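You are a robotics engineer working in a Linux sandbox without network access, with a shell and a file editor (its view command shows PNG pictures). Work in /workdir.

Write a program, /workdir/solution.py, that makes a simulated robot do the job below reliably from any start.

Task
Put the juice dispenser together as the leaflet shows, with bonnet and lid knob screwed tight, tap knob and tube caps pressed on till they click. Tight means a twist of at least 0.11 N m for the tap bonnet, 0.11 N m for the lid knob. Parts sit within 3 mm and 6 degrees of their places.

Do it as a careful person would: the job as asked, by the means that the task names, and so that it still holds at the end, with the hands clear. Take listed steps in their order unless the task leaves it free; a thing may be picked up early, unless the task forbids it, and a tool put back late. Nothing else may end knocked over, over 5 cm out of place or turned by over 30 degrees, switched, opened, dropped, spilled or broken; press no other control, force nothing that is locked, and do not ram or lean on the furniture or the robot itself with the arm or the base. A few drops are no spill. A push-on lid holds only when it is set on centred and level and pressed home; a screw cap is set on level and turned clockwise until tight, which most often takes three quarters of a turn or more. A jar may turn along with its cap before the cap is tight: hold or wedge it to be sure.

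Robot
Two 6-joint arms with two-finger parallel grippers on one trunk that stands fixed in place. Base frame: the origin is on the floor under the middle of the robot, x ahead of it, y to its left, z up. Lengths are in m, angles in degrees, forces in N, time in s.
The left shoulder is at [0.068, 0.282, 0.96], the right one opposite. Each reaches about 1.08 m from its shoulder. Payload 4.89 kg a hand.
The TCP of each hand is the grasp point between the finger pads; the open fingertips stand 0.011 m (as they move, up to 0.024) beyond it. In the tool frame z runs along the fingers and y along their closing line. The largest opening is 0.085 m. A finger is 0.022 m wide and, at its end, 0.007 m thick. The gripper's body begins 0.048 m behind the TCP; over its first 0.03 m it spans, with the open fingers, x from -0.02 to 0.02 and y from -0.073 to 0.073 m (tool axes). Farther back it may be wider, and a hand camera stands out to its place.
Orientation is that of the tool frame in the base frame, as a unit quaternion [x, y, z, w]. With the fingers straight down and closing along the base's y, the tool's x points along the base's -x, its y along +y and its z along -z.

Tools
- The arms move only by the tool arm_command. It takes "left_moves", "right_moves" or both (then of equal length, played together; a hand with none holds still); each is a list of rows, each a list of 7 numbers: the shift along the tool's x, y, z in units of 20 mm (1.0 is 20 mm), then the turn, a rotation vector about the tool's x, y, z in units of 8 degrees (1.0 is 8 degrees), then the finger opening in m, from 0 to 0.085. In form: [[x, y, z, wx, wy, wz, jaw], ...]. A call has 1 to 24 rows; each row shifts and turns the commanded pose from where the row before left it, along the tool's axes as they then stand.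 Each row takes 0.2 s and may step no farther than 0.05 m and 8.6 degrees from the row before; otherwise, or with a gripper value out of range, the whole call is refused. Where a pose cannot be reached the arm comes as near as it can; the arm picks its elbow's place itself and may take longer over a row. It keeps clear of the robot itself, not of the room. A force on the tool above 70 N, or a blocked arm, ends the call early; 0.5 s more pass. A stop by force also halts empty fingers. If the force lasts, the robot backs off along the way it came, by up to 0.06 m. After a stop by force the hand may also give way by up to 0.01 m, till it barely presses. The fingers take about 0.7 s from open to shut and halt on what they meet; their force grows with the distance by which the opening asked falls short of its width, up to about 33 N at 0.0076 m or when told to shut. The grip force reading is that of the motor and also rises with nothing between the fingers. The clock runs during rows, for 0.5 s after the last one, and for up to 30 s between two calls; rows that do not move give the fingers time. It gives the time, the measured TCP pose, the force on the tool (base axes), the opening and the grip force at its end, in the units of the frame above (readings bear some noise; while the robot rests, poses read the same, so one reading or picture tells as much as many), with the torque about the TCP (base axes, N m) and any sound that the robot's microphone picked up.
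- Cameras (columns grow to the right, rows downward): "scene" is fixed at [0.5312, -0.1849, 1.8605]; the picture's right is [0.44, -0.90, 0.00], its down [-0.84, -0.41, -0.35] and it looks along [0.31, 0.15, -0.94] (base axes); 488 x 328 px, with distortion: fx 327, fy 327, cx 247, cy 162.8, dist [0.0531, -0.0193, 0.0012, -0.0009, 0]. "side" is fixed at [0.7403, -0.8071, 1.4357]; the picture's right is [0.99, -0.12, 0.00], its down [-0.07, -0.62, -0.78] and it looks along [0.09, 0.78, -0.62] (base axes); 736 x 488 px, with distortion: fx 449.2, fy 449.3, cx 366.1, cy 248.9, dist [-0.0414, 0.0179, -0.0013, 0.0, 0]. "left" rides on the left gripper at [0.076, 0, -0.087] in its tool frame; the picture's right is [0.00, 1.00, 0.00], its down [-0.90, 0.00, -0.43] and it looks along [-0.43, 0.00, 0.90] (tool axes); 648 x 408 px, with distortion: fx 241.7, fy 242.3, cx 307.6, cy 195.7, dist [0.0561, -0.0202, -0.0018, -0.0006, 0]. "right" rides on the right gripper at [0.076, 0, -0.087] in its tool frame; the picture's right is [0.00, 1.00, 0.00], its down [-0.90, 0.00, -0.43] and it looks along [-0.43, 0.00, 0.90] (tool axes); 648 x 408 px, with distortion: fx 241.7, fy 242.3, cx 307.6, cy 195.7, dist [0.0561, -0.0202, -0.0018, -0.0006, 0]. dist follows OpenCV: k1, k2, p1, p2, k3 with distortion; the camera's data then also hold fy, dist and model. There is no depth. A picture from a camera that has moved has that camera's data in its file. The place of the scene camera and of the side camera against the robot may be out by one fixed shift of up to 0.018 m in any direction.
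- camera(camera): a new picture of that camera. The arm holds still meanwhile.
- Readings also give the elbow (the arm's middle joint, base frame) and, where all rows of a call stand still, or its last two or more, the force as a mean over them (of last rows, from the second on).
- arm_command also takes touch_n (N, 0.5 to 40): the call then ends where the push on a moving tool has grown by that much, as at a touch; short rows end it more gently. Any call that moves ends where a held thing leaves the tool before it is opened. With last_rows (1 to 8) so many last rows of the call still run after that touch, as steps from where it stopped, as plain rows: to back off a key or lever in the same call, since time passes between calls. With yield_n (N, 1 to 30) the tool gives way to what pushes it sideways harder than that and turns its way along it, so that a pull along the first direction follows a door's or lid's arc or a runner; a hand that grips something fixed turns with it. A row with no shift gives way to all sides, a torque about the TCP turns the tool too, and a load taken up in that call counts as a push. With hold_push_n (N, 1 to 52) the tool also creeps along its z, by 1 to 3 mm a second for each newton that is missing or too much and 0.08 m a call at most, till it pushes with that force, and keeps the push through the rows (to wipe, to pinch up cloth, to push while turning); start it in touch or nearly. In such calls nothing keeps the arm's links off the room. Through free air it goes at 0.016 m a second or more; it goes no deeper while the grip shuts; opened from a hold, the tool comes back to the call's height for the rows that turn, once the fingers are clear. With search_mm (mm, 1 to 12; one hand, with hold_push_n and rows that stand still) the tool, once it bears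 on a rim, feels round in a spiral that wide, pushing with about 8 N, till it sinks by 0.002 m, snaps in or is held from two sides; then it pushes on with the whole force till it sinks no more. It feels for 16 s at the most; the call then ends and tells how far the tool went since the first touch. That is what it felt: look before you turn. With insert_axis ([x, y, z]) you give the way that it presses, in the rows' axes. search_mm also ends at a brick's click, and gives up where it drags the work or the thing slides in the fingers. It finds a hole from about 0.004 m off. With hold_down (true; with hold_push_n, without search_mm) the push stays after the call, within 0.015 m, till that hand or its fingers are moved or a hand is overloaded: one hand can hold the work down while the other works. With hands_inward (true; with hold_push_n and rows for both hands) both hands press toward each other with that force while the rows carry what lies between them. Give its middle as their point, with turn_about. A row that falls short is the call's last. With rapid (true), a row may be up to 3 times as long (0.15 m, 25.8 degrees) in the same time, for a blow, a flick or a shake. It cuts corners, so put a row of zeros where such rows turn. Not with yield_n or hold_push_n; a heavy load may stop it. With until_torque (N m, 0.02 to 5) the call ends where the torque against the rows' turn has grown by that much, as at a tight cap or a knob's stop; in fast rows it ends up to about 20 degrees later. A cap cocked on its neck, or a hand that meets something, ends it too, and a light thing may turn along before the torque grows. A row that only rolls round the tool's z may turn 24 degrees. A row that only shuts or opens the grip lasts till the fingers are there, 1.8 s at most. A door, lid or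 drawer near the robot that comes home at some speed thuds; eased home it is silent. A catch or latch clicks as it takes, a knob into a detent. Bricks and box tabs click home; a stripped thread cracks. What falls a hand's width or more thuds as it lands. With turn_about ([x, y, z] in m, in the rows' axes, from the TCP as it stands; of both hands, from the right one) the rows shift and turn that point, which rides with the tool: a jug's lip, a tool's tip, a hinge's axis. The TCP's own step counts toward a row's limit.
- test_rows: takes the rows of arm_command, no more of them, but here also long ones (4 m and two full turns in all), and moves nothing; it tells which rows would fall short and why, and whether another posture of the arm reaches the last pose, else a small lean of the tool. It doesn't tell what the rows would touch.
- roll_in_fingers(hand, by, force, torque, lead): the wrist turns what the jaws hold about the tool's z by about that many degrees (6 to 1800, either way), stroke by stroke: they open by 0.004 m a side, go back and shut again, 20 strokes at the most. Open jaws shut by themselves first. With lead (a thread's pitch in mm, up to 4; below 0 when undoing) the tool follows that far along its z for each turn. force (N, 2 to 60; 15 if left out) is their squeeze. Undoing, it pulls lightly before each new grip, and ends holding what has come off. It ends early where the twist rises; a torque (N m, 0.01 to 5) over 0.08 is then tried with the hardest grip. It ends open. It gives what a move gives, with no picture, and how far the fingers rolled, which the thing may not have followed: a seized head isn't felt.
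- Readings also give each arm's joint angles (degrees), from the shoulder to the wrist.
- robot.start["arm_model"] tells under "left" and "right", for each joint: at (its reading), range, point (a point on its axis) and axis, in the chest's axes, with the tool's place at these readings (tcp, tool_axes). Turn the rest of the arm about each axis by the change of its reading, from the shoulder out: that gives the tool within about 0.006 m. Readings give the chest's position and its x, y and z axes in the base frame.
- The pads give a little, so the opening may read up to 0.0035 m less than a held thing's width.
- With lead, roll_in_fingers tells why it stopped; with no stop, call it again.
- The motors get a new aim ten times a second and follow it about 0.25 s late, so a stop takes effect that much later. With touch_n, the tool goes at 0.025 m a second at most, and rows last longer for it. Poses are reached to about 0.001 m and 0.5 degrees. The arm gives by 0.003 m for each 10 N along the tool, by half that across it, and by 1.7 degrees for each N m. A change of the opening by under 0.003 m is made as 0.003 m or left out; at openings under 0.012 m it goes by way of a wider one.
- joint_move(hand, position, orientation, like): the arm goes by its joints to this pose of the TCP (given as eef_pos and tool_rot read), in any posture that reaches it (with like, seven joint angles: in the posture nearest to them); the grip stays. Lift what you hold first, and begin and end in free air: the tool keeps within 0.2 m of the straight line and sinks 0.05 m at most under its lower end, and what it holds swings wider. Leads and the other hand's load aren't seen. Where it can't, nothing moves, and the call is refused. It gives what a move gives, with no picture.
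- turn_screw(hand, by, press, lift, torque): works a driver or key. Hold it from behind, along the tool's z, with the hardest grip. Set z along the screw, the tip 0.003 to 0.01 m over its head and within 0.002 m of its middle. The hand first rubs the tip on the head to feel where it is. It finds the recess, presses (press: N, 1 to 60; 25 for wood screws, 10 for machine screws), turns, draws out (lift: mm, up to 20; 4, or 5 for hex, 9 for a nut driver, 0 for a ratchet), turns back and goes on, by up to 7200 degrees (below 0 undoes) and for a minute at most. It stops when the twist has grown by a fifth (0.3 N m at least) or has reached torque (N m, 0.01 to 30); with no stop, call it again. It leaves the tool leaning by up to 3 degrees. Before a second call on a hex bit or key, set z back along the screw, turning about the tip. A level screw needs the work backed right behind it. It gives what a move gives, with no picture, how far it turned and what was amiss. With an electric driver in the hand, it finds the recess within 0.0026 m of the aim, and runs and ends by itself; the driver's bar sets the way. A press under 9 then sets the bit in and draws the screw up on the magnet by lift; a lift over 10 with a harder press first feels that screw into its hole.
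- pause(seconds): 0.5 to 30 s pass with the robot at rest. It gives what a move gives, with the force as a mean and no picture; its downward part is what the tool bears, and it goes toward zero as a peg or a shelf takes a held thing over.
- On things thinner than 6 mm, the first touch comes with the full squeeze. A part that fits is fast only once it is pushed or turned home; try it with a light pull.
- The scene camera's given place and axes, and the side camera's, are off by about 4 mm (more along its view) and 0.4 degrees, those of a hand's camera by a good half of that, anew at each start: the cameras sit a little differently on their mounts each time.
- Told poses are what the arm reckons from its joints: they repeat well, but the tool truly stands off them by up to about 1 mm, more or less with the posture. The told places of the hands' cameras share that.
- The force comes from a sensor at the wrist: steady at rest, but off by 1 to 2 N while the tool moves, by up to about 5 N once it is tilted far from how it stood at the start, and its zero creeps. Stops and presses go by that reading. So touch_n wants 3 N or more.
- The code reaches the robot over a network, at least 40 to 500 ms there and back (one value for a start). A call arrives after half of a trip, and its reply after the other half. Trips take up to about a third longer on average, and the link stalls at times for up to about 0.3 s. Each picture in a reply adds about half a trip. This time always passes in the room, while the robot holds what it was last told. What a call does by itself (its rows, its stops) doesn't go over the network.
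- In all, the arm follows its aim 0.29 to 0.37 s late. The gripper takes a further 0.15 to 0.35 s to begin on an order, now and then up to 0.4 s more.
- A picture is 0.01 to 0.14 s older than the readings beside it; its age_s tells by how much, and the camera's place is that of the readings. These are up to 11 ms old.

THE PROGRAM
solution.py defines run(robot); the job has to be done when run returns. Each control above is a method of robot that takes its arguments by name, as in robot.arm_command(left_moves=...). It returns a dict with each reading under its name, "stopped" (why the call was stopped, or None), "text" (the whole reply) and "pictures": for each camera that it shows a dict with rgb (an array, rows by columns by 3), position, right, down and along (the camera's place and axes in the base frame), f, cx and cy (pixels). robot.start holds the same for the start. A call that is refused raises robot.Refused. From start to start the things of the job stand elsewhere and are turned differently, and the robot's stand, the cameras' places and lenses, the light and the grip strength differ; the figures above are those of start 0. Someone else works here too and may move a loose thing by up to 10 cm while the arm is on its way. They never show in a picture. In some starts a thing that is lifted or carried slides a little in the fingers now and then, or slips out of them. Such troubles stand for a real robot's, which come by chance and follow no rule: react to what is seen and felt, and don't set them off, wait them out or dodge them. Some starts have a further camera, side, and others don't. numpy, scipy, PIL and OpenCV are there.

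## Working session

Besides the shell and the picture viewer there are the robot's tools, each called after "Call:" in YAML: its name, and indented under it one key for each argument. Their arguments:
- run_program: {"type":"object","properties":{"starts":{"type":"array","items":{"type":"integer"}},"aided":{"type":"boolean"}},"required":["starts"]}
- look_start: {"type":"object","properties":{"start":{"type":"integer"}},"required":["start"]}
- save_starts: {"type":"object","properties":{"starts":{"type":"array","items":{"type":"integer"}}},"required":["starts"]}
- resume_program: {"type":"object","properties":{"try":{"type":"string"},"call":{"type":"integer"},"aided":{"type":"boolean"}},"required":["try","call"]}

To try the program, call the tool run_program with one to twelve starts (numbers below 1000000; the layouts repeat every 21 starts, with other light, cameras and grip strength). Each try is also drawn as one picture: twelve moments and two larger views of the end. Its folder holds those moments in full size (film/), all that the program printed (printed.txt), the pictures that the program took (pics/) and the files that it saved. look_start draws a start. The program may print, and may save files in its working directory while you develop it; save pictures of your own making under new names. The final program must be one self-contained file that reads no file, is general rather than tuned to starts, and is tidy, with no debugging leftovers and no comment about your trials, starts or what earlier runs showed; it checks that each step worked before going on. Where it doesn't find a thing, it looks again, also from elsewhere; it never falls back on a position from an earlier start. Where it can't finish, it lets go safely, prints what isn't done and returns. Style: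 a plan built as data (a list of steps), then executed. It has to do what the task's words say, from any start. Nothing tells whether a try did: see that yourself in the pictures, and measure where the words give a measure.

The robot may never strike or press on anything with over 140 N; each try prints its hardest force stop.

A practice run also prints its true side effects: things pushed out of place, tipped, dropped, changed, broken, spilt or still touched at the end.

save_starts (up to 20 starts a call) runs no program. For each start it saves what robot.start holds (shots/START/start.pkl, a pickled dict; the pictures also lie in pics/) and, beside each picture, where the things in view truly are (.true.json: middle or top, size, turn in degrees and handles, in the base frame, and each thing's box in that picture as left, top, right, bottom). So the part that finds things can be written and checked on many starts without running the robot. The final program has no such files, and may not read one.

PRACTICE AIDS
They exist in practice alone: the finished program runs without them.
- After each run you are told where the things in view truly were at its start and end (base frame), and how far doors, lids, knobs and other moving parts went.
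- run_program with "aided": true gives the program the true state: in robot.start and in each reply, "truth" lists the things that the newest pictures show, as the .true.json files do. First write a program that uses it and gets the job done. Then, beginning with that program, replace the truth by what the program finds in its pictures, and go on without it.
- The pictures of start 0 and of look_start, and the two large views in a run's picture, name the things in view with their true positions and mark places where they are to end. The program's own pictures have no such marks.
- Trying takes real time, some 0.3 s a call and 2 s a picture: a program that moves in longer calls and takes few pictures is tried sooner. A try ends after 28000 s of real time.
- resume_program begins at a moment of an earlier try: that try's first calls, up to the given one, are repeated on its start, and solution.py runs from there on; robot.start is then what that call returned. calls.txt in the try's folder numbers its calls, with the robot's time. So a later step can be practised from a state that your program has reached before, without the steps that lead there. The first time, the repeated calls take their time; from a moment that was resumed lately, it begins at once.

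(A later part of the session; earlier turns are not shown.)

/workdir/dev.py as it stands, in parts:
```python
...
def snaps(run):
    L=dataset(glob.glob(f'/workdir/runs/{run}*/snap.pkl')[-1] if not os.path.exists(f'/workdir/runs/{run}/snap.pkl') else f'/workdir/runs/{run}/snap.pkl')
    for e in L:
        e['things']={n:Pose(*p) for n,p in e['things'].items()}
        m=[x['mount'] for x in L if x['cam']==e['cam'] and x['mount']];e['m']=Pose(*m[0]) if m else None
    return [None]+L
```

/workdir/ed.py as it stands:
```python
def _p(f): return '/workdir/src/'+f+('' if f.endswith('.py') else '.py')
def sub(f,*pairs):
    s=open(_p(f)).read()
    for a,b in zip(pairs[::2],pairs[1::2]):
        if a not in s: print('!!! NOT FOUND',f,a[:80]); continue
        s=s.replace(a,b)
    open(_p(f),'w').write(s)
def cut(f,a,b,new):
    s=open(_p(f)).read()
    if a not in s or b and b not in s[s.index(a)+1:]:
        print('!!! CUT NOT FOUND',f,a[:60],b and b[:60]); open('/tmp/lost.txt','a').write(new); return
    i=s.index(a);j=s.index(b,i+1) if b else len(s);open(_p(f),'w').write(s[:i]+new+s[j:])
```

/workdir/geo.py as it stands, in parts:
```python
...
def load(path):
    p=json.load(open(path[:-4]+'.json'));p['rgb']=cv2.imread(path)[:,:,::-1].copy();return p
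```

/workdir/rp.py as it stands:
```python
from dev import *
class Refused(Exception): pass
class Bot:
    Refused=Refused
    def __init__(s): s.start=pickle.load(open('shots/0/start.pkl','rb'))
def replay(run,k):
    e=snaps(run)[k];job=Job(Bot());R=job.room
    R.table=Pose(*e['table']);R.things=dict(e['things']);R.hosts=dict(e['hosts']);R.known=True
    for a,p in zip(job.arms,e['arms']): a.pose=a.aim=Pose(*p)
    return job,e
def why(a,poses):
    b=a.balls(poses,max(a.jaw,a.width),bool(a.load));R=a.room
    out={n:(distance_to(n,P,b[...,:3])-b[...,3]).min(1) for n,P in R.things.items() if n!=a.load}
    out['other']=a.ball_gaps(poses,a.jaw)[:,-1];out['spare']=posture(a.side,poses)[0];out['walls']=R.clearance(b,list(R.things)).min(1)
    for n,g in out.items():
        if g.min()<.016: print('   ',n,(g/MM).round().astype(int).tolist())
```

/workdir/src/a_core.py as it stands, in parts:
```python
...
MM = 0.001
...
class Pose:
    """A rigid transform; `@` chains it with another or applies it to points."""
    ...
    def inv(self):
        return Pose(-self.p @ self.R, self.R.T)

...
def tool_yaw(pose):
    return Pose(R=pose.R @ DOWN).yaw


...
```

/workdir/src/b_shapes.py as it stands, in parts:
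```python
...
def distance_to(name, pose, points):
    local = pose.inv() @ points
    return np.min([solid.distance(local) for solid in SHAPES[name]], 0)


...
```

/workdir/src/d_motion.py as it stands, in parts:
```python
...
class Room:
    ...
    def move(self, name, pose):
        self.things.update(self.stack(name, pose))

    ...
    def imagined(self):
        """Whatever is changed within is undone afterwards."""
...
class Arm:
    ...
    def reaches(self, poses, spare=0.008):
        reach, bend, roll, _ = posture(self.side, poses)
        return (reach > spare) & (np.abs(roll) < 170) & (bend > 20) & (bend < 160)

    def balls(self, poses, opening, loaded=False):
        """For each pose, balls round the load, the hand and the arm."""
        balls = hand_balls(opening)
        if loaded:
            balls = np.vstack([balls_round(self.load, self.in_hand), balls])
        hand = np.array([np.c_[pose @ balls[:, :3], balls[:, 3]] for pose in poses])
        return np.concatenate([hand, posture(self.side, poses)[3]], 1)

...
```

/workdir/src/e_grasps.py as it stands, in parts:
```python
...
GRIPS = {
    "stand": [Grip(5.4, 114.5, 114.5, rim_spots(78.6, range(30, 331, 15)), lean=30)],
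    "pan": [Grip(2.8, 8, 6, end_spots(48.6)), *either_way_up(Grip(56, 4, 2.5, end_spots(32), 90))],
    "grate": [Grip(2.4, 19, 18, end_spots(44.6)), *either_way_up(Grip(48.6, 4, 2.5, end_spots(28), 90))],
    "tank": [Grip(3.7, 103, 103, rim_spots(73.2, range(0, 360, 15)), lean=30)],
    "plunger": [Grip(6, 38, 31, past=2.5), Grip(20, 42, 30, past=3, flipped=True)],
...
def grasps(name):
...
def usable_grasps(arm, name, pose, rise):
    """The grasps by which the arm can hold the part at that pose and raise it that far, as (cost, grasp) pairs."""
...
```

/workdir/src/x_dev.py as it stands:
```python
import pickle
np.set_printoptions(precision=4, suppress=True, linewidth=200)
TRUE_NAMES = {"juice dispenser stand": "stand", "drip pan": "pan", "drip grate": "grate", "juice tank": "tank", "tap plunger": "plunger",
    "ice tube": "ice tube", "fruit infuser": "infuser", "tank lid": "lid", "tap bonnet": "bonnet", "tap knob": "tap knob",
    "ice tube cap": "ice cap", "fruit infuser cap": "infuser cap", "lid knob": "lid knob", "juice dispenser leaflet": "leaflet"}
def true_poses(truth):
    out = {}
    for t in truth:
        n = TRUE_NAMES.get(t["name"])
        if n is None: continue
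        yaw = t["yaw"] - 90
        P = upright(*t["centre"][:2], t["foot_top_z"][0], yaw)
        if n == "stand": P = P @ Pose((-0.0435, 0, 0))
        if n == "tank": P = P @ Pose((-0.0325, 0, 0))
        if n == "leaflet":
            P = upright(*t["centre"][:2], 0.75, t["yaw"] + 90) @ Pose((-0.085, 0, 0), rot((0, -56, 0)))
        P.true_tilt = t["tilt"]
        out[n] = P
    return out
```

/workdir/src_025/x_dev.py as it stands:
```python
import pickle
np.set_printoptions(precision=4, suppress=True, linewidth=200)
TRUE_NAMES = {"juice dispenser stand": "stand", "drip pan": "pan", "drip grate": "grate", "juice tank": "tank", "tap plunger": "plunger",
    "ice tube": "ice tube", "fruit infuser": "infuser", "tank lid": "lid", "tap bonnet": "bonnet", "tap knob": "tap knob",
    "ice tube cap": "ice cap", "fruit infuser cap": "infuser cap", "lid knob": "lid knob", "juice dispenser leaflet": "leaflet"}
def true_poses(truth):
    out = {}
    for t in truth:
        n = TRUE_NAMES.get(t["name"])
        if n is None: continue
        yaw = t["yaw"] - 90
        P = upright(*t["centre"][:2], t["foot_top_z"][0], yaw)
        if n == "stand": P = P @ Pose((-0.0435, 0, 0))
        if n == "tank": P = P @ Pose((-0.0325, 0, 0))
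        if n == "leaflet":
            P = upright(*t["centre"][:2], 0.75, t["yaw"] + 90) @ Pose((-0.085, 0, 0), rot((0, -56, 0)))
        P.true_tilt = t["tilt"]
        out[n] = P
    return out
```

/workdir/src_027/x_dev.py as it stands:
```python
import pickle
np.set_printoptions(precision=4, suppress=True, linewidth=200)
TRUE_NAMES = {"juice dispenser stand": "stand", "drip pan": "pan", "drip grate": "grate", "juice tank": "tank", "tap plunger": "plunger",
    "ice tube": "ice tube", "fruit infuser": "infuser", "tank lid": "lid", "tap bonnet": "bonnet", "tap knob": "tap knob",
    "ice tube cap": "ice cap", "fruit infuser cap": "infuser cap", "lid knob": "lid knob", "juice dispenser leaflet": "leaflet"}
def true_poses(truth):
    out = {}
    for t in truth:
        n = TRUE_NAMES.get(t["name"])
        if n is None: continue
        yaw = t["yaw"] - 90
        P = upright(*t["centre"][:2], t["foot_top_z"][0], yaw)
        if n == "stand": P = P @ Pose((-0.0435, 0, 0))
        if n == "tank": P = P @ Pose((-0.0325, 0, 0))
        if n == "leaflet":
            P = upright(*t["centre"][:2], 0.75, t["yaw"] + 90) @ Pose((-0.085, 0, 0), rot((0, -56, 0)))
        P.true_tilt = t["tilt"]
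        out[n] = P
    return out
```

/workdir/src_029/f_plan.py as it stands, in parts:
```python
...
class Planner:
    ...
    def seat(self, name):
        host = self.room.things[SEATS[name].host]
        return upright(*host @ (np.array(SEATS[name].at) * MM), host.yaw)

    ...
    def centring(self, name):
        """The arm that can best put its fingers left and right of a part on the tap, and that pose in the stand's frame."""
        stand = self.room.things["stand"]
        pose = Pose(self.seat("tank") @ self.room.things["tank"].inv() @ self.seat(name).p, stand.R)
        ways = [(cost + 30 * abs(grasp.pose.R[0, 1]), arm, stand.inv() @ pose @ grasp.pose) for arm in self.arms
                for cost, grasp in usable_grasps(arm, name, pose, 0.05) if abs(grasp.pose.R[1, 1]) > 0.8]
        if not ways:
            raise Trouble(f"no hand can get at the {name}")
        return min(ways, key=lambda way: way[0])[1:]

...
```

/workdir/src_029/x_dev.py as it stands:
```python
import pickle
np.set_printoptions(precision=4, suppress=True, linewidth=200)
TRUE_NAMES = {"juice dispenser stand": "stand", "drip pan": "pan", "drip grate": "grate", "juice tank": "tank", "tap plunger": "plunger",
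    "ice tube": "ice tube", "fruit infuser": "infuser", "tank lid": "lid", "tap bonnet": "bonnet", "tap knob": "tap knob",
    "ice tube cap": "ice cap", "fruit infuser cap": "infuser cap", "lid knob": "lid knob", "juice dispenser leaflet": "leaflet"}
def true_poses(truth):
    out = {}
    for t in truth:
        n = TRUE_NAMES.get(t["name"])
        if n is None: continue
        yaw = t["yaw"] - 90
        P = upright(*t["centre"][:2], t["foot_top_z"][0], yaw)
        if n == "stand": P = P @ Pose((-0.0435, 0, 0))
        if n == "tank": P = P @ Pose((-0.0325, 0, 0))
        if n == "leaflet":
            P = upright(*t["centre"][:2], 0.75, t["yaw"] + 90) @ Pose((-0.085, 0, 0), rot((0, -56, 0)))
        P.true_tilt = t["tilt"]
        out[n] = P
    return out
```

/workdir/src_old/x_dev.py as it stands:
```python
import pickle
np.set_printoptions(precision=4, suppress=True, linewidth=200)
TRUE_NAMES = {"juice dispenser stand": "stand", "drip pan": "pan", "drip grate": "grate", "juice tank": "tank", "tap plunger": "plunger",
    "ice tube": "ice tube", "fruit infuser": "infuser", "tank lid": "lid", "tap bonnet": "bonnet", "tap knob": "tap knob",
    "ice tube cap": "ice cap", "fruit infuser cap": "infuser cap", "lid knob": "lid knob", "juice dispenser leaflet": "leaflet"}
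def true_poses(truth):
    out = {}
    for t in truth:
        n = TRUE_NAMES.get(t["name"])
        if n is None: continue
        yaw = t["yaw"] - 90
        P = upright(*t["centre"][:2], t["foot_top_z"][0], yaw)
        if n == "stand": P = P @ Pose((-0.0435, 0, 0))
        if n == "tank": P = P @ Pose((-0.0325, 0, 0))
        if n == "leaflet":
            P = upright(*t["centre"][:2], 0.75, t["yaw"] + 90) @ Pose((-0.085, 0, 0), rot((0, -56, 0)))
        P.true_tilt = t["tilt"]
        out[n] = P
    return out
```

View /workdir/v/a.png

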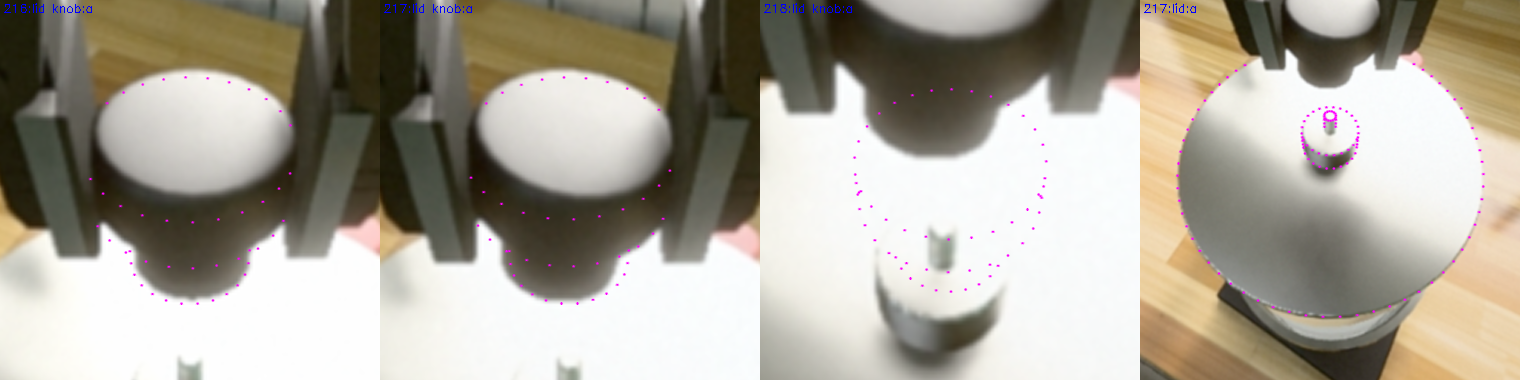

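```bash
cd /workdir && cat > mon.py <<'E'
from dev import *
L=snaps(sys.argv[1]);ks=list(map(int,sys.argv[2:]))
M=Image.new('RGB',(1296,408*((len(ks)+1)//2)))
for i,k in enumerate(ks):
    im=Image.fromarray(L[k]['pic']['rgb']);ImageDraw.Draw(im).text((3,3),'%d %s'%(k,L[k]['cam']),fill=(255,0,255));M.paste(im,((i%2)*648,(i//2)*408))
M.save('v/a.png')
E
python3 mon.py 032_start140 47 48 49 50 70 89; grep -h "force on the tool passed" -B3 -A2 runs/02[5-9]*/log.txt runs/03*/log.txt | cut -c1-200 | head -60
```

```text
[306 p69 708]     watch 8 ['stand 0.99', 'ice tube 0.99']
[306 p69 708]   picked bonnet right lean 0 cost 15 goal [ 0.689 -0.162  0.74 ] 0
[317 p70 742]     spot bonnet 0.85 moved 0.6 err [-0.7 -0.5 -0. ] tilt 0.0/0
[321 p70 750]     STOP stopped in row 5 (left hand): the force on the tool passed its limit at 70 N (th
[322 p70 751] TROUBLE in send the bonnet slipped out of the fingers support 0.85 ([0.677, -0.16, 0.748], 0)
[325 p71 758]     watch UNKNOWN 9 ['stand 0.99', 'ice tube 0.99']
```

View /workdir/v/a.png

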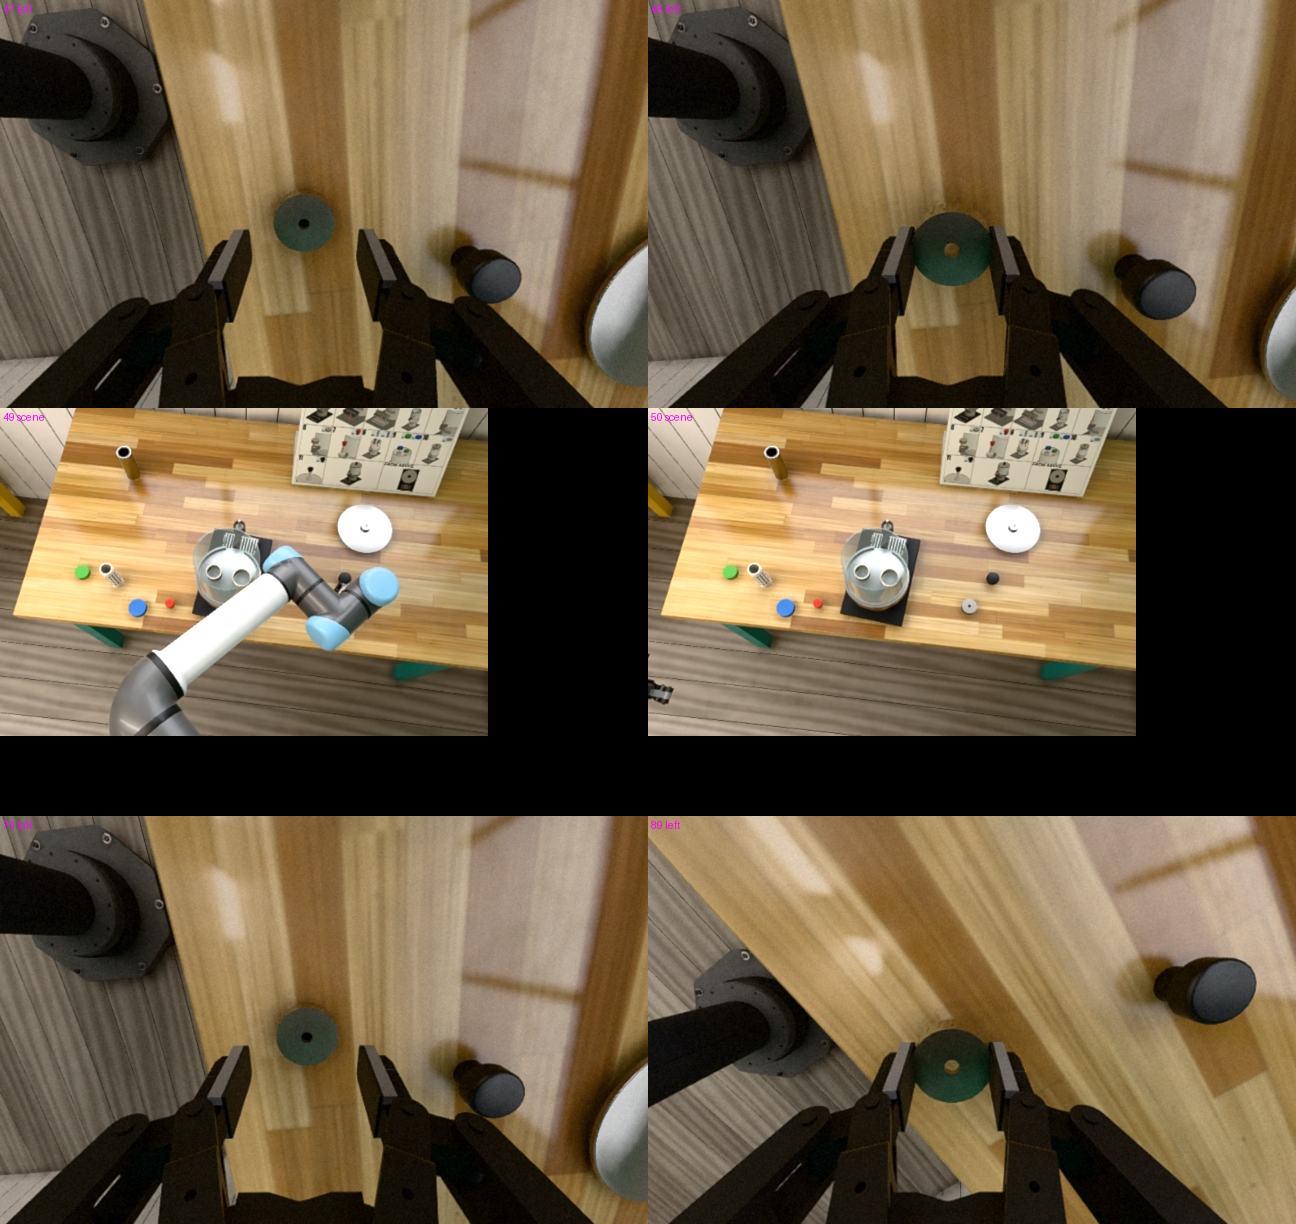

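```bash
cd /workdir && cat > t28.py <<'E'
from rp import *
for run,k in (('032_start120',118),('032_start130',195),('032_start138',113)):
    job,e=replay(run,k);P=job.planner;R=job.room;name='bonnet'
    R.hosts['lid knob']='lid'
    stand=R.things['stand']
    pose = Pose(P.seat("tank") @ R.things["tank"].inv() @ P.seat(name).p, stand.R)
    print(run,(stand.inv()@P.seat('plunger').p)/MM)
    for a in job.arms:
        for g in grasps(name):
            if g.grip is GRIPS[name][0] and abs(g.pose.R[1,1])>.99 and abs(g.lean)<=30:
                t=pose@g.pose
                if a.reaches([t])[0]:
                    b=a.balls([t],.04);out={n:round((distance_to(n,Q,b[...,:3])-b[...,3]).min()/MM,1) for n,Q in R.things.items() if n!=name}
                    print('  ',a.name,g.lean,round(tool_yaw(g.pose)),{n:float(v) for n,v in out.items() if v<4})
E
python3 t28.py; grep -h "DONE centre" -B9 runs/03[02]*/log.txt | grep -E "spot tank|DONE centre" | cut -c1-150 | tail -40
```

```text
032_start120 [124.5815  -8.2134 128.    ]
   left 0 180 {'tank': -2.2, 'tap knob': 2.0, 'plunger': 2.9, 'lid': 2.7}
   left -10 180 {'tank': -2.2, 'tap knob': -0.4, 'plunger': 2.9, 'lid': -5.6}
   left 10 180 {'tank': -2.2, 'tap knob': -0.6, 'plunger': 3.3}
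   left -20 180 {'tank': -11.4, 'tap knob': -0.9, 'plunger': 2.9, 'lid': -15.0}
   left 20 180 {'tank': -2.2, 'tap knob': -0.8, 'plunger': 3.2}
   left -30 180 {'tank': -14.8, 'ice cap': 3.3, 'tap knob': 0.9, 'plunger': 2.6, 'lid': -22.1, 'lid knob': -16.0}
   left 30 180 {'tank': -2.4, 'tap knob': 1.3, 'plunger': 2.8}
   right 0 0 {'tank': -2.2, 'tap knob': 2.0, 'plunger': 2.9, 'lid': -13.3, 'lid knob': -2.1}
   right 0 180 {'tank': -2.2, 'tap knob': 2.0, 'plunger': 2.9, 'lid': 2.7}
   right -10 0 {'tank': -2.2, 'tap knob': -0.6, 'plunger': 3.3, 'lid': 0.8}
   right -10 180 {'tank': -2.2, 'tap knob': -0.4, 'plunger': 2.9, 'lid': -5.6}
   right 10 0 {'tank': -2.2, 'ice tube': 3.6, 'ice cap': -3.5, 'infuser cap': -1.1, 'tap knob': -0.4, 'plunger': 2.9, 'lid': -27.3, 'lid knob': -15.0}
   right 10 180 {'tank': -2.2, 'tap knob': -0.6, 'plunger': 3.3}
   right -20 0 {'tank': -2.2, 'tap knob': -0.8, 'plunger': 3.2}
   right 20 180 {'tank': -2.2, 'tap knob': -0.8, 'plunger': 3.2}
   right -30 0 {'tank': -2.4, 'tap knob': 1.3, 'plunger': 2.8}
   right 30 180 {'tank': -2.4, 'tap knob': 1.3, 'plunger': 2.8}
032_start130 [125.0728  -8.3926 128.    ]
   left 0 0 {'tank': -2.2, 'tap knob': 2.1, 'plunger': 2.9, 'lid': -13.3, 'lid knob': -2.6}
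   left 0 180 {'tank': -2.2, 'tap knob': 2.1, 'plunger': 2.9, 'lid': 2.7}
   left -10 0 {'tank': -2.2, 'tap knob': -0.6, 'plunger': 2.9, 'lid': 0.8}
   left -10 180 {'tank': -2.3, 'tap knob': -0.7, 'plunger': 3.0, 'lid': -5.6}
   left 10 0 {'tank': -2.3, 'ice tube': 3.4, 'tap knob': -0.7, 'plunger': 3.0, 'lid': -27.3, 'ice cap': -3.0, 'infuser cap': -0.6, 'lid knob': -15.5}
   left 10 180 {'tank': -2.2, 'tap knob': -0.6, 'plunger': 2.9}
   left -20 180 {'tank': -11.7, 'tap knob': -1.0, 'plunger': 2.9, 'lid': -15.5}
   left 20 0 {'tank': -11.7, 'ice tube': -14.1, 'tap knob': -1.0, 'plunger': 2.9, 'lid': -31.0, 'ice cap': -19.7, 'infuser cap': -14.5, 'lid knob': -5.0, 'infuser': -9.4}
   left -30 180 {'tank': -14.3, 'tap knob': 1.0, 'plunger': 2.6, 'lid': -22.1, 'ice cap': 3.3, 'lid knob': -16.6}
   left 30 0 {'tank': -14.3, 'ice tube': -18.7, 'tap knob': 1.0, 'plunger': 2.6, 'lid': -22.6, 'ice cap': -22.1, 'infuser cap': -15.1, 'lid knob': -16.6, 'infuser': -11.7}
   right -20 180 {'tank': -11.7, 'tap knob': -1.0, 'plunger': 2.9, 'lid': -15.5}
   right 20 0 {'tank': -11.7, 'ice tube': -14.1, 'tap knob': -1.0, 'plunger': 2.9, 'lid': -31.0, 'ice cap': -19.7, 'infuser cap': -14.5, 'lid knob': -5.0, 'infuser': -9.4}
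   right -30 180 {'tank': -14.3, 'tap knob': 1.0, 'plunger': 2.6, 'lid': -22.1, 'ice cap': 3.3, 'lid knob': -16.6}
   right 30 0 {'tank': -14.3, 'ice tube': -18.7, 'tap knob': 1.0, 'plunger': 2.6, 'lid': -22.6, 'ice cap': -22.1, 'infuser cap': -15.1, 'lid knob': -16.6, 'infuser': -11.7}
032_start138 [125.0148  -8.1395 128.    ]
   left 0 0 {'tank': -2.0, 'tap knob': 2.2, 'plunger': 3.1, 'lid knob': -2.2, 'lid': -13.3}
   left 0 180 {'tank': -2.0, 'tap knob': 2.2, 'plunger': 3.1, 'lid': 2.7}
   left -10 0 {'tank': -2.0, 'tap knob': -0.5, 'plunger': 3.1, 'lid': 0.8}
   left -10 180 {'tank': -2.0, 'tap knob': -0.6, 'plunger': 3.1, 'lid': -5.6}
   left 10 0 {'tank': -2.0, 'ice cap': -2.5, 'infuser cap': -1.1, 'tap knob': -0.6, 'plunger': 3.1, 'lid knob': -15.1, 'lid': -27.3}
   left 10 180 {'tank': -2.0, 'tap knob': -0.5, 'plunger': 3.1}
   left -20 0 {'tank': -2.0, 'tap knob': -0.9, 'plunger': 3.1}
   left -20 180 {'tank': -11.5, 'tap knob': -0.9, 'plunger': 3.1, 'lid': -15.1}
   left 20 0 {'tank': -11.5, 'ice tube': -13.2, 'infuser': -9.2, 'ice cap': -18.7, 'infuser cap': -14.6, 'tap knob': -0.9, 'plunger': 3.1, 'lid knob': -5.0, 'lid': -31.0}
   left 20 180 {'tank': -2.0, 'tap knob': -0.9, 'plunger': 3.1}
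   left -30 0 {'tank': -2.4, 'tap knob': 1.1, 'plunger': 2.7}
   left -30 180 {'tank': -14.6, 'tap knob': 1.1, 'plunger': 2.7, 'lid knob': -16.1, 'lid': -22.1}
   left 30 0 {'tank': -14.6, 'ice tube': -17.8, 'infuser': -11.6, 'ice cap': -21.1, 'infuser cap': -14.9, 'tap knob': 1.1, 'plunger': 2.7, 'lid knob': -16.1, 'lid': -22.6}
   left 30 180 {'tank': -2.4, 'tap knob': 1.1, 'plunger': 2.7}
   right 0 0 {'tank': -2.0, 'tap knob': 2.2, 'plunger': 3.1, 'lid knob': -2.2, 'lid': -13.3}
   right 0 180 {'tank': -2.0, 'tap knob': 2.2, 'plunger': 3.1, 'lid': 2.7}
   right -10 0 {'tank': -2.0, 'tap knob': -0.5, 'plunger': 3.1, 'lid': 0.8}
   right -10 180 {'tank': -2.0, 'tap knob': -0.6, 'plunger': 3.1, 'lid': -5.6}
   right 10 0 {'tank': -2.0, 'ice cap': -2.5, 'infuser cap': -1.1, 'tap knob': -0.6, 'plunger': 3.1, 'lid knob': -15.1, 'lid': -27.3}
   right 10 180 {'tank': -2.0, 'tap knob': -0.5, 'plunger': 3.1}
   right -20 0 {'tank': -2.0, 'tap knob': -0.9, 'plunger': 3.1}
   right 20 180 {'tank': -2.0, 'tap knob': -0.9, 'plunger': 3.1}
   right -30 0 {'tank': -2.4, 'tap knob': 1.1, 'plunger': 2.7}
   right 30 180 {'tank': -2.4, 'tap knob': 1.1, 'plunger': 2.7}
[1018 p230 2396] DONE centre the bonnet true off [-0.7 -0.8  0. ] yaw 0 tilt 0
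[1022 p227 2183] DONE centre the bonnet true off [0. 0. 0.] yaw 0 tilt 0
[1061 p212 2403]     spot tank 0.68 moved 0.5 err [1.  0.9 0.4] yaw 0.0 tilt 0.0/0
[1070 p213 2417]     spot tank 0.64 moved 0.5 err [1.1 0.6 0.4] yaw 0.0 tilt 0.0/0
[1074 p214 2426]     spot tank 0.65 moved 0.6 err [0.9 1.  0.4] yaw 0.0 tilt 0.0/0
[1083 p215 2440]     spot tank 0.64 moved 0.6 err [0.9 0.4 0.4] yaw 0.2 tilt 0.0/0
[1083 p215 2440] DONE centre the bonnet true off [0.4 0.9 0. ] yaw 0 tilt 0
[670 p115 1386]     spot tank 0.62 moved 0.3 err [0.1 0.9 0.4] yaw 0.5 tilt 0.0/0
[679 p116 1400]     spot tank 0.61 moved 0.3 err [-0.2  1.2  0.4] yaw -0.2 tilt 0.0/0
[683 p117 1408]     spot tank 0.61 moved 0.3 err [-0.1  1.4  0.4] yaw -0.2 tilt 0.0/0
[692 p118 1423]     spot tank 0.60 moved 0.3 err [-0.1  0.8  0.4] yaw 0.1 tilt 0.0/0
[692 p118 1423] DONE centre the bonnet true off [-1.2  0.8  0. ] yaw 0 tilt 0
[820 p136 1528]     spot tank 0.73 moved 0.3 err [ 0.4 -1.2  0.4] yaw 0.2 tilt 0.0/0
[820 p136 1528] DONE centre the bonnet true off [0. 0. 0.] yaw 0 tilt 0
[723 p124 1388]     spot tank 0.67 moved 0.0 err [ 0.3 -1.9  0.4] yaw 0.6 tilt 0.0/0
[729 p125 1403]     spot tank 0.66 moved 0.1 err [0.4 0.6 0.4] yaw 0.7 tilt 0.0/0
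[738 p126 1416]     spot tank 0.59 moved 0.3 err [0.4 0.9 0.4] yaw 0.3 tilt 0.0/0
[738 p126 1416] DONE centre the bonnet true off [1.  0.2 0. ] yaw 0 tilt 0
[594 p97 1223]     spot tank 0.67 moved 0.3 err [ 1.1 -0.8  0.4] yaw -0.3 tilt 0.0/0
[599 p98 1234]     spot tank 0.62 moved 0.2 err [-0.3 -0.5  0.4] yaw -0.3 tilt 0.0/0
[608 p99 1249]     spot tank 0.60 moved 0.1 err [-0.4  0.2  0.4] yaw 0.2 tilt 0.0/0
[608 p99 1249] DONE centre the bonnet true off [1.4 0.2 0. ] yaw 0 tilt 0
[651 p111 1204]     spot tank 0.80 moved 0.4 err [0.2 0.5 0.4] yaw -0.4 tilt 0.0/0
[657 p112 1221]     spot tank 0.71 moved 0.4 err [-0.3  0.2  0.4] yaw -0.4 tilt 0.0/0
[666 p113 1234]     spot tank 0.71 moved 0.4 err [-0.5 -0.1  0.4] yaw -0.2 tilt 0.0/0
[666 p113 1234] DONE centre the bonnet true off [-1.  0.  0.] yaw 0 tilt 0
[1067 p205 2228]     spot tank 0.77 moved 0.3 err [ 0.8 -0.2  0.4] yaw 0.4 tilt 0.0/0
[1073 p206 2243]     spot tank 0.55 moved 0.2 err [ 0.4 -0.1  0.4] yaw 0.0 tilt 0.0/0
[1082 p207 2256]     spot tank 0.53 moved 0.3 err [ 0.4 -0.3  0.4] yaw 0.3 tilt 0.0/0
[1082 p207 2256] DONE centre the bonnet true off [0. 0. 0.] yaw 0 tilt 0
[819 p139 1845]     spot tank 0.80 moved 0.2 err [ 0.1 -0.7  0.4] yaw 0.1 tilt 0.0/0
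[819 p139 1845] DONE centre the bonnet true off [0. 0. 0.] yaw 0 tilt 0
[778 p129 1762]     spot tank 0.74 moved 0.5 err [ 1.1 -1.   0.4] yaw -0.4 tilt 0.0/0
[783 p130 1774]     spot tank 0.60 moved 0.1 err [-0.2 -0.3  0.4] yaw -0.1 tilt 0.0/0
[792 p131 1789]     spot tank 0.59 moved 0.2 err [ 0.1 -0.7  0.4] yaw 0.2 tilt 0.0/0
[792 p131 1789] DONE centre the bonnet true off [0. 0. 0.] yaw 0 tilt 0
[1021 p199 2065]     spot tank 0.74 moved 0.7 err [ 0.4 -0.7  0.4] yaw 0.7 tilt 0.0/0
[1026 p200 2075]     spot tank 0.66 moved 0.7 err [ 0.1 -0.7  0.4] yaw 0.7 tilt 0.0/0
[1035 p201 2088]     spot tank 0.66 moved 0.8 err [ 0.8 -0.4  0.4] yaw 0.8 tilt 0.0/0
[1035 p201 2088] DONE centre the bonnet true off [-0.4 -0.9  0. ] yaw 0 tilt 0
```

```bash
cd /workdir && python3 - <<'E'
from ed import *
sub('src/f_plan.py','''        stand = self.room.things["stand"]
        pose = Pose(self.seat("tank") @ self.room.things["tank"].inv() @ self.seat(name).p, stand.R)
        ways = [(cost + 30 * abs(grasp.pose.R[0, 1]), arm, stand.inv() @ pose @ grasp.pose) for arm in self.arms
                for cost, grasp in usable_grasps(arm, name, pose, 0.05) if abs(grasp.pose.R[1, 1]) > 0.8]
''','''        stand = self.room.things["stand"]
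        with self.room.imagined():
            self.room.move("tank", self.seat("tank"))
            pose = Pose(self.seat(name).p, stand.R)
            ways = [(cost + 30 * abs(grasp.pose.R[0, 1]), arm, stand.inv() @ pose @ grasp.pose) for arm in self.arms
                    for cost, grasp in usable_grasps(arm, name, pose, 0.05) if abs(grasp.pose.R[1, 1]) > 0.8]
''')
E
cat > t28.py <<'E'
from rp import *
L=snaps('032_start133')
for k in range(1,32):
    e=L[k];T=e['table'] and Pose(*e['table']);print(k,e['cam'],T and (T.p,round(T.yaw)),[a[0] for a in e['arms']])
print(pickle.load(open('v/tables.pkl','rb'))[133%21])
E
python3 t28.py; ls runs/032_start133/pics | head -20; python3 - <<'E'
from PIL import Image
import glob
fs=sorted(glob.glob('/workdir/runs/032_start133/pics/*.png'))[:6]
M=Image.new('RGB',(1296,408*3))
for k,f in enumerate(fs):
    M.paste(Image.open(f),((k%2)*648,(k//2)*408))
M.save('/workdir/v/a.png')
E
```

```text
1 scene (array([ 0.91, -0.12,  0.74]), -7) [array([0.3499, 0.3899, 1.1098]), array([ 0.3501, -0.3901,  1.1096])]
2 left (array([0.98, 0.41, 0.74]), -8) [array([0.7416, 0.8679, 1.0294]), array([ 0.3501, -0.3901,  1.1096])]
3 left (array([0.98, 0.41, 0.74]), -8) [array([0.7013, 0.5804, 1.0299]), array([ 0.3501, -0.3901,  1.1096])]
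4 left (array([0.98, 0.41, 0.74]), -8) [array([0.8976, 0.5421, 1.0307]), array([ 0.3501, -0.3901,  1.1096])]
5 left (array([0.98, 0.41, 0.74]), -8) [array([0.9315, 0.6392, 1.0294]), array([ 0.3501, -0.3901,  1.1096])]
6 left (array([0.98, 0.41, 0.74]), -8) [array([0.9561, 0.8174, 1.0302]), array([ 0.3501, -0.3901,  1.1096])]
7 left (array([0.98, 0.41, 0.74]), -8) [array([0.9597, 0.8364, 1.0299]), array([ 0.3501, -0.3901,  1.1096])]
8 scene (array([0.98, 0.41, 0.74]), -8) [array([0.3509, 0.3887, 1.1104]), array([ 0.3501, -0.3901,  1.1096])]
9 left (array([0.98, 0.41, 0.74]), -8) [array([0.7419, 0.8679, 1.0306]), array([ 0.3501, -0.3901,  1.1096])]
10 left (array([0.98, 0.41, 0.74]), -8) [array([0.7006, 0.5804, 1.0287]), array([ 0.3501, -0.3901,  1.1096])]
11 left (array([0.98, 0.41, 0.74]), -8) [array([0.8972, 0.5417, 1.0295]), array([ 0.3501, -0.3901,  1.1096])]
12 left (array([0.98, 0.41, 0.74]), -8) [array([0.9319, 0.6388, 1.0298]), array([ 0.3501, -0.3901,  1.1096])]
13 left (array([0.98, 0.41, 0.74]), -8) [array([0.9567, 0.8179, 1.0303]), array([ 0.3501, -0.3901,  1.1096])]
14 left (array([0.98, 0.41, 0.74]), -8) [array([0.9589, 0.8359, 1.0293]), array([ 0.3501, -0.3901,  1.1096])]
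15 scene (array([0.98, 0.41, 0.74]), -8) [array([0.35  , 0.3905, 1.1112]), array([ 0.3501, -0.3901,  1.1096])]
16 left (array([ 0.91, -0.12,  0.74]), -7) [array([0.6634, 0.3323, 1.0299]), array([ 0.3501, -0.3901,  1.1096])]
17 left (array([ 0.91, -0.12,  0.74]), -7) [array([0.6267, 0.0461, 1.0296]), array([ 0.3501, -0.3901,  1.1096])]
18 left (array([ 0.91, -0.12,  0.74]), -7) [array([0.8256, 0.0115, 1.0315]), array([ 0.3501, -0.3901,  1.1096])]
19 left (array([ 0.91, -0.12,  0.74]), -7) [array([0.8578, 0.108 , 1.0299]), array([ 0.3501, -0.3901,  1.1096])]
20 left (array([ 0.91, -0.12,  0.74]), -7) [array([0.8796, 0.2869, 1.0297]), array([ 0.3501, -0.3901,  1.1096])]
21 left (array([ 0.91, -0.12,  0.74]), -7) [array([0.8817, 0.3071, 1.0294]), array([ 0.3501, -0.3901,  1.1096])]
22 right (array([ 0.91, -0.12,  0.74]), -7) [array([0.3499, 0.3878, 1.1127]), array([ 0.5612, -0.5006,  1.03  ])]
23 right (array([ 0.91, -0.12,  0.74]), -7) [array([0.3499, 0.3878, 1.1127]), array([ 0.5956, -0.2123,  1.0291])]
24 right (array([ 0.91, -0.12,  0.74]), -7) [array([0.3499, 0.3878, 1.1127]), array([ 0.7964, -0.2263,  1.0288])]
25 right (array([ 0.91, -0.12,  0.74]), -7) [array([0.3499, 0.3878, 1.1127]), array([ 0.8047, -0.3285,  1.0303])]
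26 right (array([ 0.91, -0.12,  0.74]), -7) [array([0.3499, 0.3878, 1.1127]), array([ 0.7818, -0.5075,  1.0303])]
27 right (array([ 0.91, -0.12,  0.74]), -7) [array([0.3499, 0.3878, 1.1127]), array([ 0.7801, -0.5271,  1.0304])]
28 left (array([ 0.91, -0.12,  0.74]), -8) [array([ 0.6447, -0.0768,  0.8212]), array([ 0.3502, -0.3877,  1.1089])]
29 left (array([ 0.91, -0.12,  0.74]), -8) [array([ 0.6448, -0.0771,  0.7975]), array([ 0.3502, -0.3877,  1.1089])]
30 scene (array([ 0.91, -0.12,  0.74]), -8) [array([ 0.6448, -0.0771,  0.7975]), array([ 0.3502, -0.3877,  1.1089])]
31 right (array([ 0.91, -0.12,  0.74]), -8) [array([0.3496, 0.3894, 1.1097]), array([ 0.7994, -0.1497,  0.935 ])]
(array([ 0.92, -0.12,  0.74]), array([[ 0.9877,  0.1564,  0.    ],
       [-0.1564,  0.9877,  0.    ],
       [ 0.    ,  0.    ,  1.    ]]))
000_left.json
000_left.png
000_right.json
000_right.png
000_scene.json
000_scene.png
000_side.json
000_side.png
004_scene.json
004_scene.png
008_left.json
008_left.png
011_left.json
011_left.png
015_left.json
015_left.png
019_left.json
019_left.png
022_left.json
022_left.pngTraceback (most recent call last):
  File "<stdin>", line 2, in <module>
  File "/workdir/ed.py", line 3, in sub
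    s=open(_p(f)).read()
      ~~~~^^^^^^^
FileNotFoundError: [Errno 2] No such file or directory: '/workdir/src/src/f_plan.py'
```

View /workdir/v/a.png

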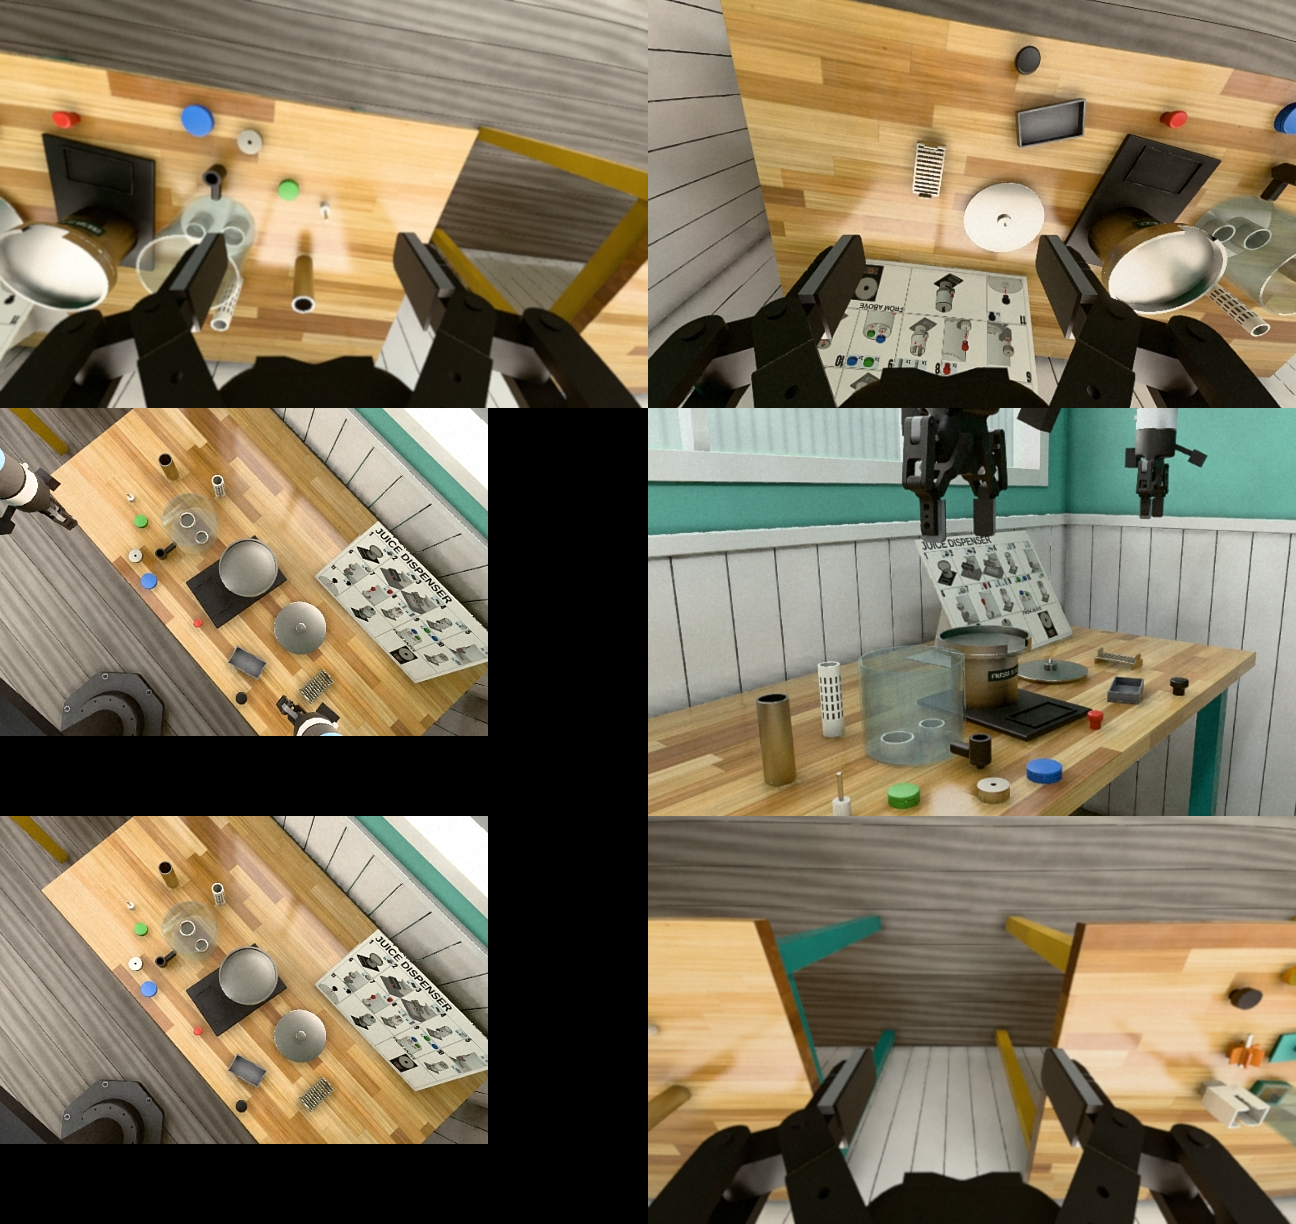

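```bash
cd /workdir && python3 - <<'E'
from ed import *
sub('f_plan.py','''        stand = self.room.things["stand"]
        pose = Pose(self.seat("tank") @ self.room.things["tank"].inv() @ self.seat(name).p, stand.R)
        ways = [(cost + 30 * abs(grasp.pose.R[0, 1]), arm, stand.inv() @ pose @ grasp.pose) for arm in self.arms
                for cost, grasp in usable_grasps(arm, name, pose, 0.05) if abs(grasp.pose.R[1, 1]) > 0.8]
''','''        stand = self.room.things["stand"]
        with self.room.imagined():
            self.room.move("tank", self.seat("tank"))
            pose = Pose(self.seat(name).p, stand.R)
            ways = [(cost + 30 * abs(grasp.pose.R[0, 1]), arm, stand.inv() @ pose @ grasp.pose) for arm in self.arms
                    for cost, grasp in usable_grasps(arm, name, pose, 0.05) if abs(grasp.pose.R[1, 1]) > 0.8]
''')
E
ls shots | wc -l; ls shots | tr '\n' ' '; ls -d runs/*/pics/000_scene.png | wc -l; cat runs/032_start133/pics/000_left.json; cat lay.py
```

```text
40
0 1 10 11 12 13 14 15 16 17 18 19 2 20 21 22 23 24 25 26 27 28 29 3 30 31 32 33 34 35 36 37 38 39 4 5 6 7 8 9 66
{"position": [0.5826, 0.297, 1.1582], "right": [0.0004, 1.0, 0.0003], "down": [0.9027, -0.0004, 0.4304], "along": [0.4304, 0.0002, -0.9027], "f": 241.7, "cx": 307.6, "cy": 195.7, "fy": 242.3, "dist": [0.0561, -0.0202, -0.0018, -0.0006, 0], "model": "radial", "age_s": 0.119}from dev import *
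import json
def layout(s):
    T={}
    for k in (s,s+21):
        for f in glob.glob(f'/workdir/shots/{k}/**/*.true.json',recursive=True):
            j=json.load(open(f)); j=j if isinstance(j,list) else j.get('things',j)
            T.update(true_poses(j))
    return T
if __name__=='__main__':
  for s in range(21):
    T=layout(s);P=T['stand']
    r=[norm((P.p-arm_base(k))[:2]) for k in(1,-1)];t=[norm((P@(0.125,0,0)-arm_base(k))[:2]) for k in(1,-1)]
    far=[(n,round(min(norm((Q.p-arm_base(k))[:2]) for k in(1,-1)),2)) for n,Q in T.items() if n not in('leaflet','stand')]
    print(s,len(T),P.p[:2].round(2),round(P.yaw),np.round(r,2),np.round(t,2),[f for f in far if f[1]>.9])
```

Call:
save_starts:
  starts: [9000,9001,9002,9003,9004,9005,9006,9007,9008,9009,9010,9011,9012,9013,9014,9015,9016,9017,9018,9019]

```text
shots/9000: start.pkl, pics/000_scene.true.json, pics/000_right.true.json, pics/000_left.true.json, pics/000_side.true.json
shots/9001: start.pkl, pics/000_scene.true.json, pics/000_right.true.json, pics/000_left.true.json, pics/000_side.true.json
shots/9002: start.pkl, pics/000_scene.true.json, pics/000_right.true.json, pics/000_left.true.json, pics/000_side.true.json
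shots/9003: start.pkl, pics/000_scene.true.json, pics/000_right.true.json, pics/000_left.true.json, pics/000_side.true.json
shots/9004: start.pkl, pics/000_scene.true.json, pics/000_right.true.json, pics/000_left.true.json, pics/000_side.true.json
shots/9005: start.pkl, pics/000_scene.true.json, pics/000_right.true.json, pics/000_left.true.json, pics/000_side.true.json
shots/9006: start.pkl, pics/000_scene.true.json, pics/000_right.true.json, pics/000_left.true.json, pics/000_side.true.json
shots/9007: start.pkl, pics/000_scene.true.json, pics/000_right.true.json, pics/000_left.true.json, pics/000_side.true.json
shots/9008: start.pkl, pics/000_scene.true.json, pics/000_right.true.json, pics/000_left.true.json, pics/000_side.true.json
shots/9009: start.pkl, pics/000_scene.true.json, pics/000_right.true.json, pics/000_left.true.json, pics/000_side.true.json
shots/9010: start.pkl, pics/000_scene.true.json, pics/000_right.true.json, pics/000_left.true.json, pics/000_side.true.json
shots/9011: start.pkl, pics/000_scene.true.json, pics/000_right.true.json, pics/000_left.true.json, pics/000_side.true.json
shots/9012: start.pkl, pics/000_scene.true.json, pics/000_right.true.json, pics/000_left.true.json, pics/000_side.true.json
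shots/9013: start.pkl, pics/000_scene.true.json, pics/000_right.true.json, pics/000_left.true.json, pics/000_side.true.json
shots/9014: start.pkl, pics/000_scene.true.json, pics/000_right.true.json, pics/000_left.true.json, pics/000_side.true.json
shots/9015: start.pkl, pics/000_scene.true.json, pics/000_right.true.json, pics/000_left.true.json, pics/000_side.true.json
shots/9016: start.pkl, pics/000_scene.true.json, pics/000_right.true.json, pics/000_left.true.json, pics/000_side.true.json
shots/9017: start.pkl, pics/000_scene.true.json, pics/000_right.true.json, pics/000_left.true.json, pics/000_side.true.json
shots/9018: start.pkl, pics/000_scene.true.json, pics/000_right.true.json, pics/000_left.true.json, pics/000_side.true.json
shots/9019: start.pkl, pics/000_scene.true.json, pics/000_right.true.json, pics/000_left.true.json, pics/000_side.true.json
```

Call:
save_starts:
  starts: [9020,9021,9022,9023,9024,9025,9026,9027,9028,9029,9030,9031,9032,9033,9034,9035,9036,9037,9038,9039]

```text
shots/9020: start.pkl, pics/000_scene.true.json, pics/000_right.true.json, pics/000_left.true.json, pics/000_side.true.json
shots/9021: start.pkl, pics/000_scene.true.json, pics/000_right.true.json, pics/000_left.true.json, pics/000_side.true.json
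shots/9022: start.pkl, pics/000_scene.true.json, pics/000_right.true.json, pics/000_left.true.json, pics/000_side.true.json
shots/9023: start.pkl, pics/000_scene.true.json, pics/000_right.true.json, pics/000_left.true.json, pics/000_side.true.json
shots/9024: start.pkl, pics/000_scene.true.json, pics/000_right.true.json, pics/000_left.true.json, pics/000_side.true.json
shots/9025: start.pkl, pics/000_scene.true.json, pics/000_right.true.json, pics/000_left.true.json, pics/000_side.true.json
shots/9026: start.pkl, pics/000_scene.true.json, pics/000_right.true.json, pics/000_left.true.json, pics/000_side.true.json
shots/9027: start.pkl, pics/000_scene.true.json, pics/000_right.true.json, pics/000_left.true.json, pics/000_side.true.json
shots/9028: start.pkl, pics/000_scene.true.json, pics/000_right.true.json, pics/000_left.true.json, pics/000_side.true.json
shots/9029: start.pkl, pics/000_scene.true.json, pics/000_right.true.json, pics/000_left.true.json, pics/000_side.true.json
shots/9030: start.pkl, pics/000_scene.true.json, pics/000_right.true.json, pics/000_left.true.json, pics/000_side.true.json
shots/9031: start.pkl, pics/000_scene.true.json, pics/000_right.true.json, pics/000_left.true.json, pics/000_side.true.json
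shots/9032: start.pkl, pics/000_scene.true.json, pics/000_right.true.json, pics/000_left.true.json, pics/000_side.true.json
shots/9033: start.pkl, pics/000_scene.true.json, pics/000_right.true.json, pics/000_left.true.json, pics/000_side.true.json
shots/9034: start.pkl, pics/000_scene.true.json, pics/000_right.true.json, pics/000_left.true.json, pics/000_side.true.json
shots/9035: start.pkl, pics/000_scene.true.json, pics/000_right.true.json, pics/000_left.true.json, pics/000_side.true.json
shots/9036: start.pkl, pics/000_scene.true.json, pics/000_right.true.json, pics/000_left.true.json, pics/000_side.true.json
shots/9037: start.pkl, pics/000_scene.true.json, pics/000_right.true.json, pics/000_left.true.json, pics/000_side.true.json
shots/9038: start.pkl, pics/000_scene.true.json, pics/000_right.true.json, pics/000_left.true.json, pics/000_side.true.json
shots/9039: start.pkl, pics/000_scene.true.json, pics/000_right.true.json, pics/000_left.true.json, pics/000_side.true.json
```

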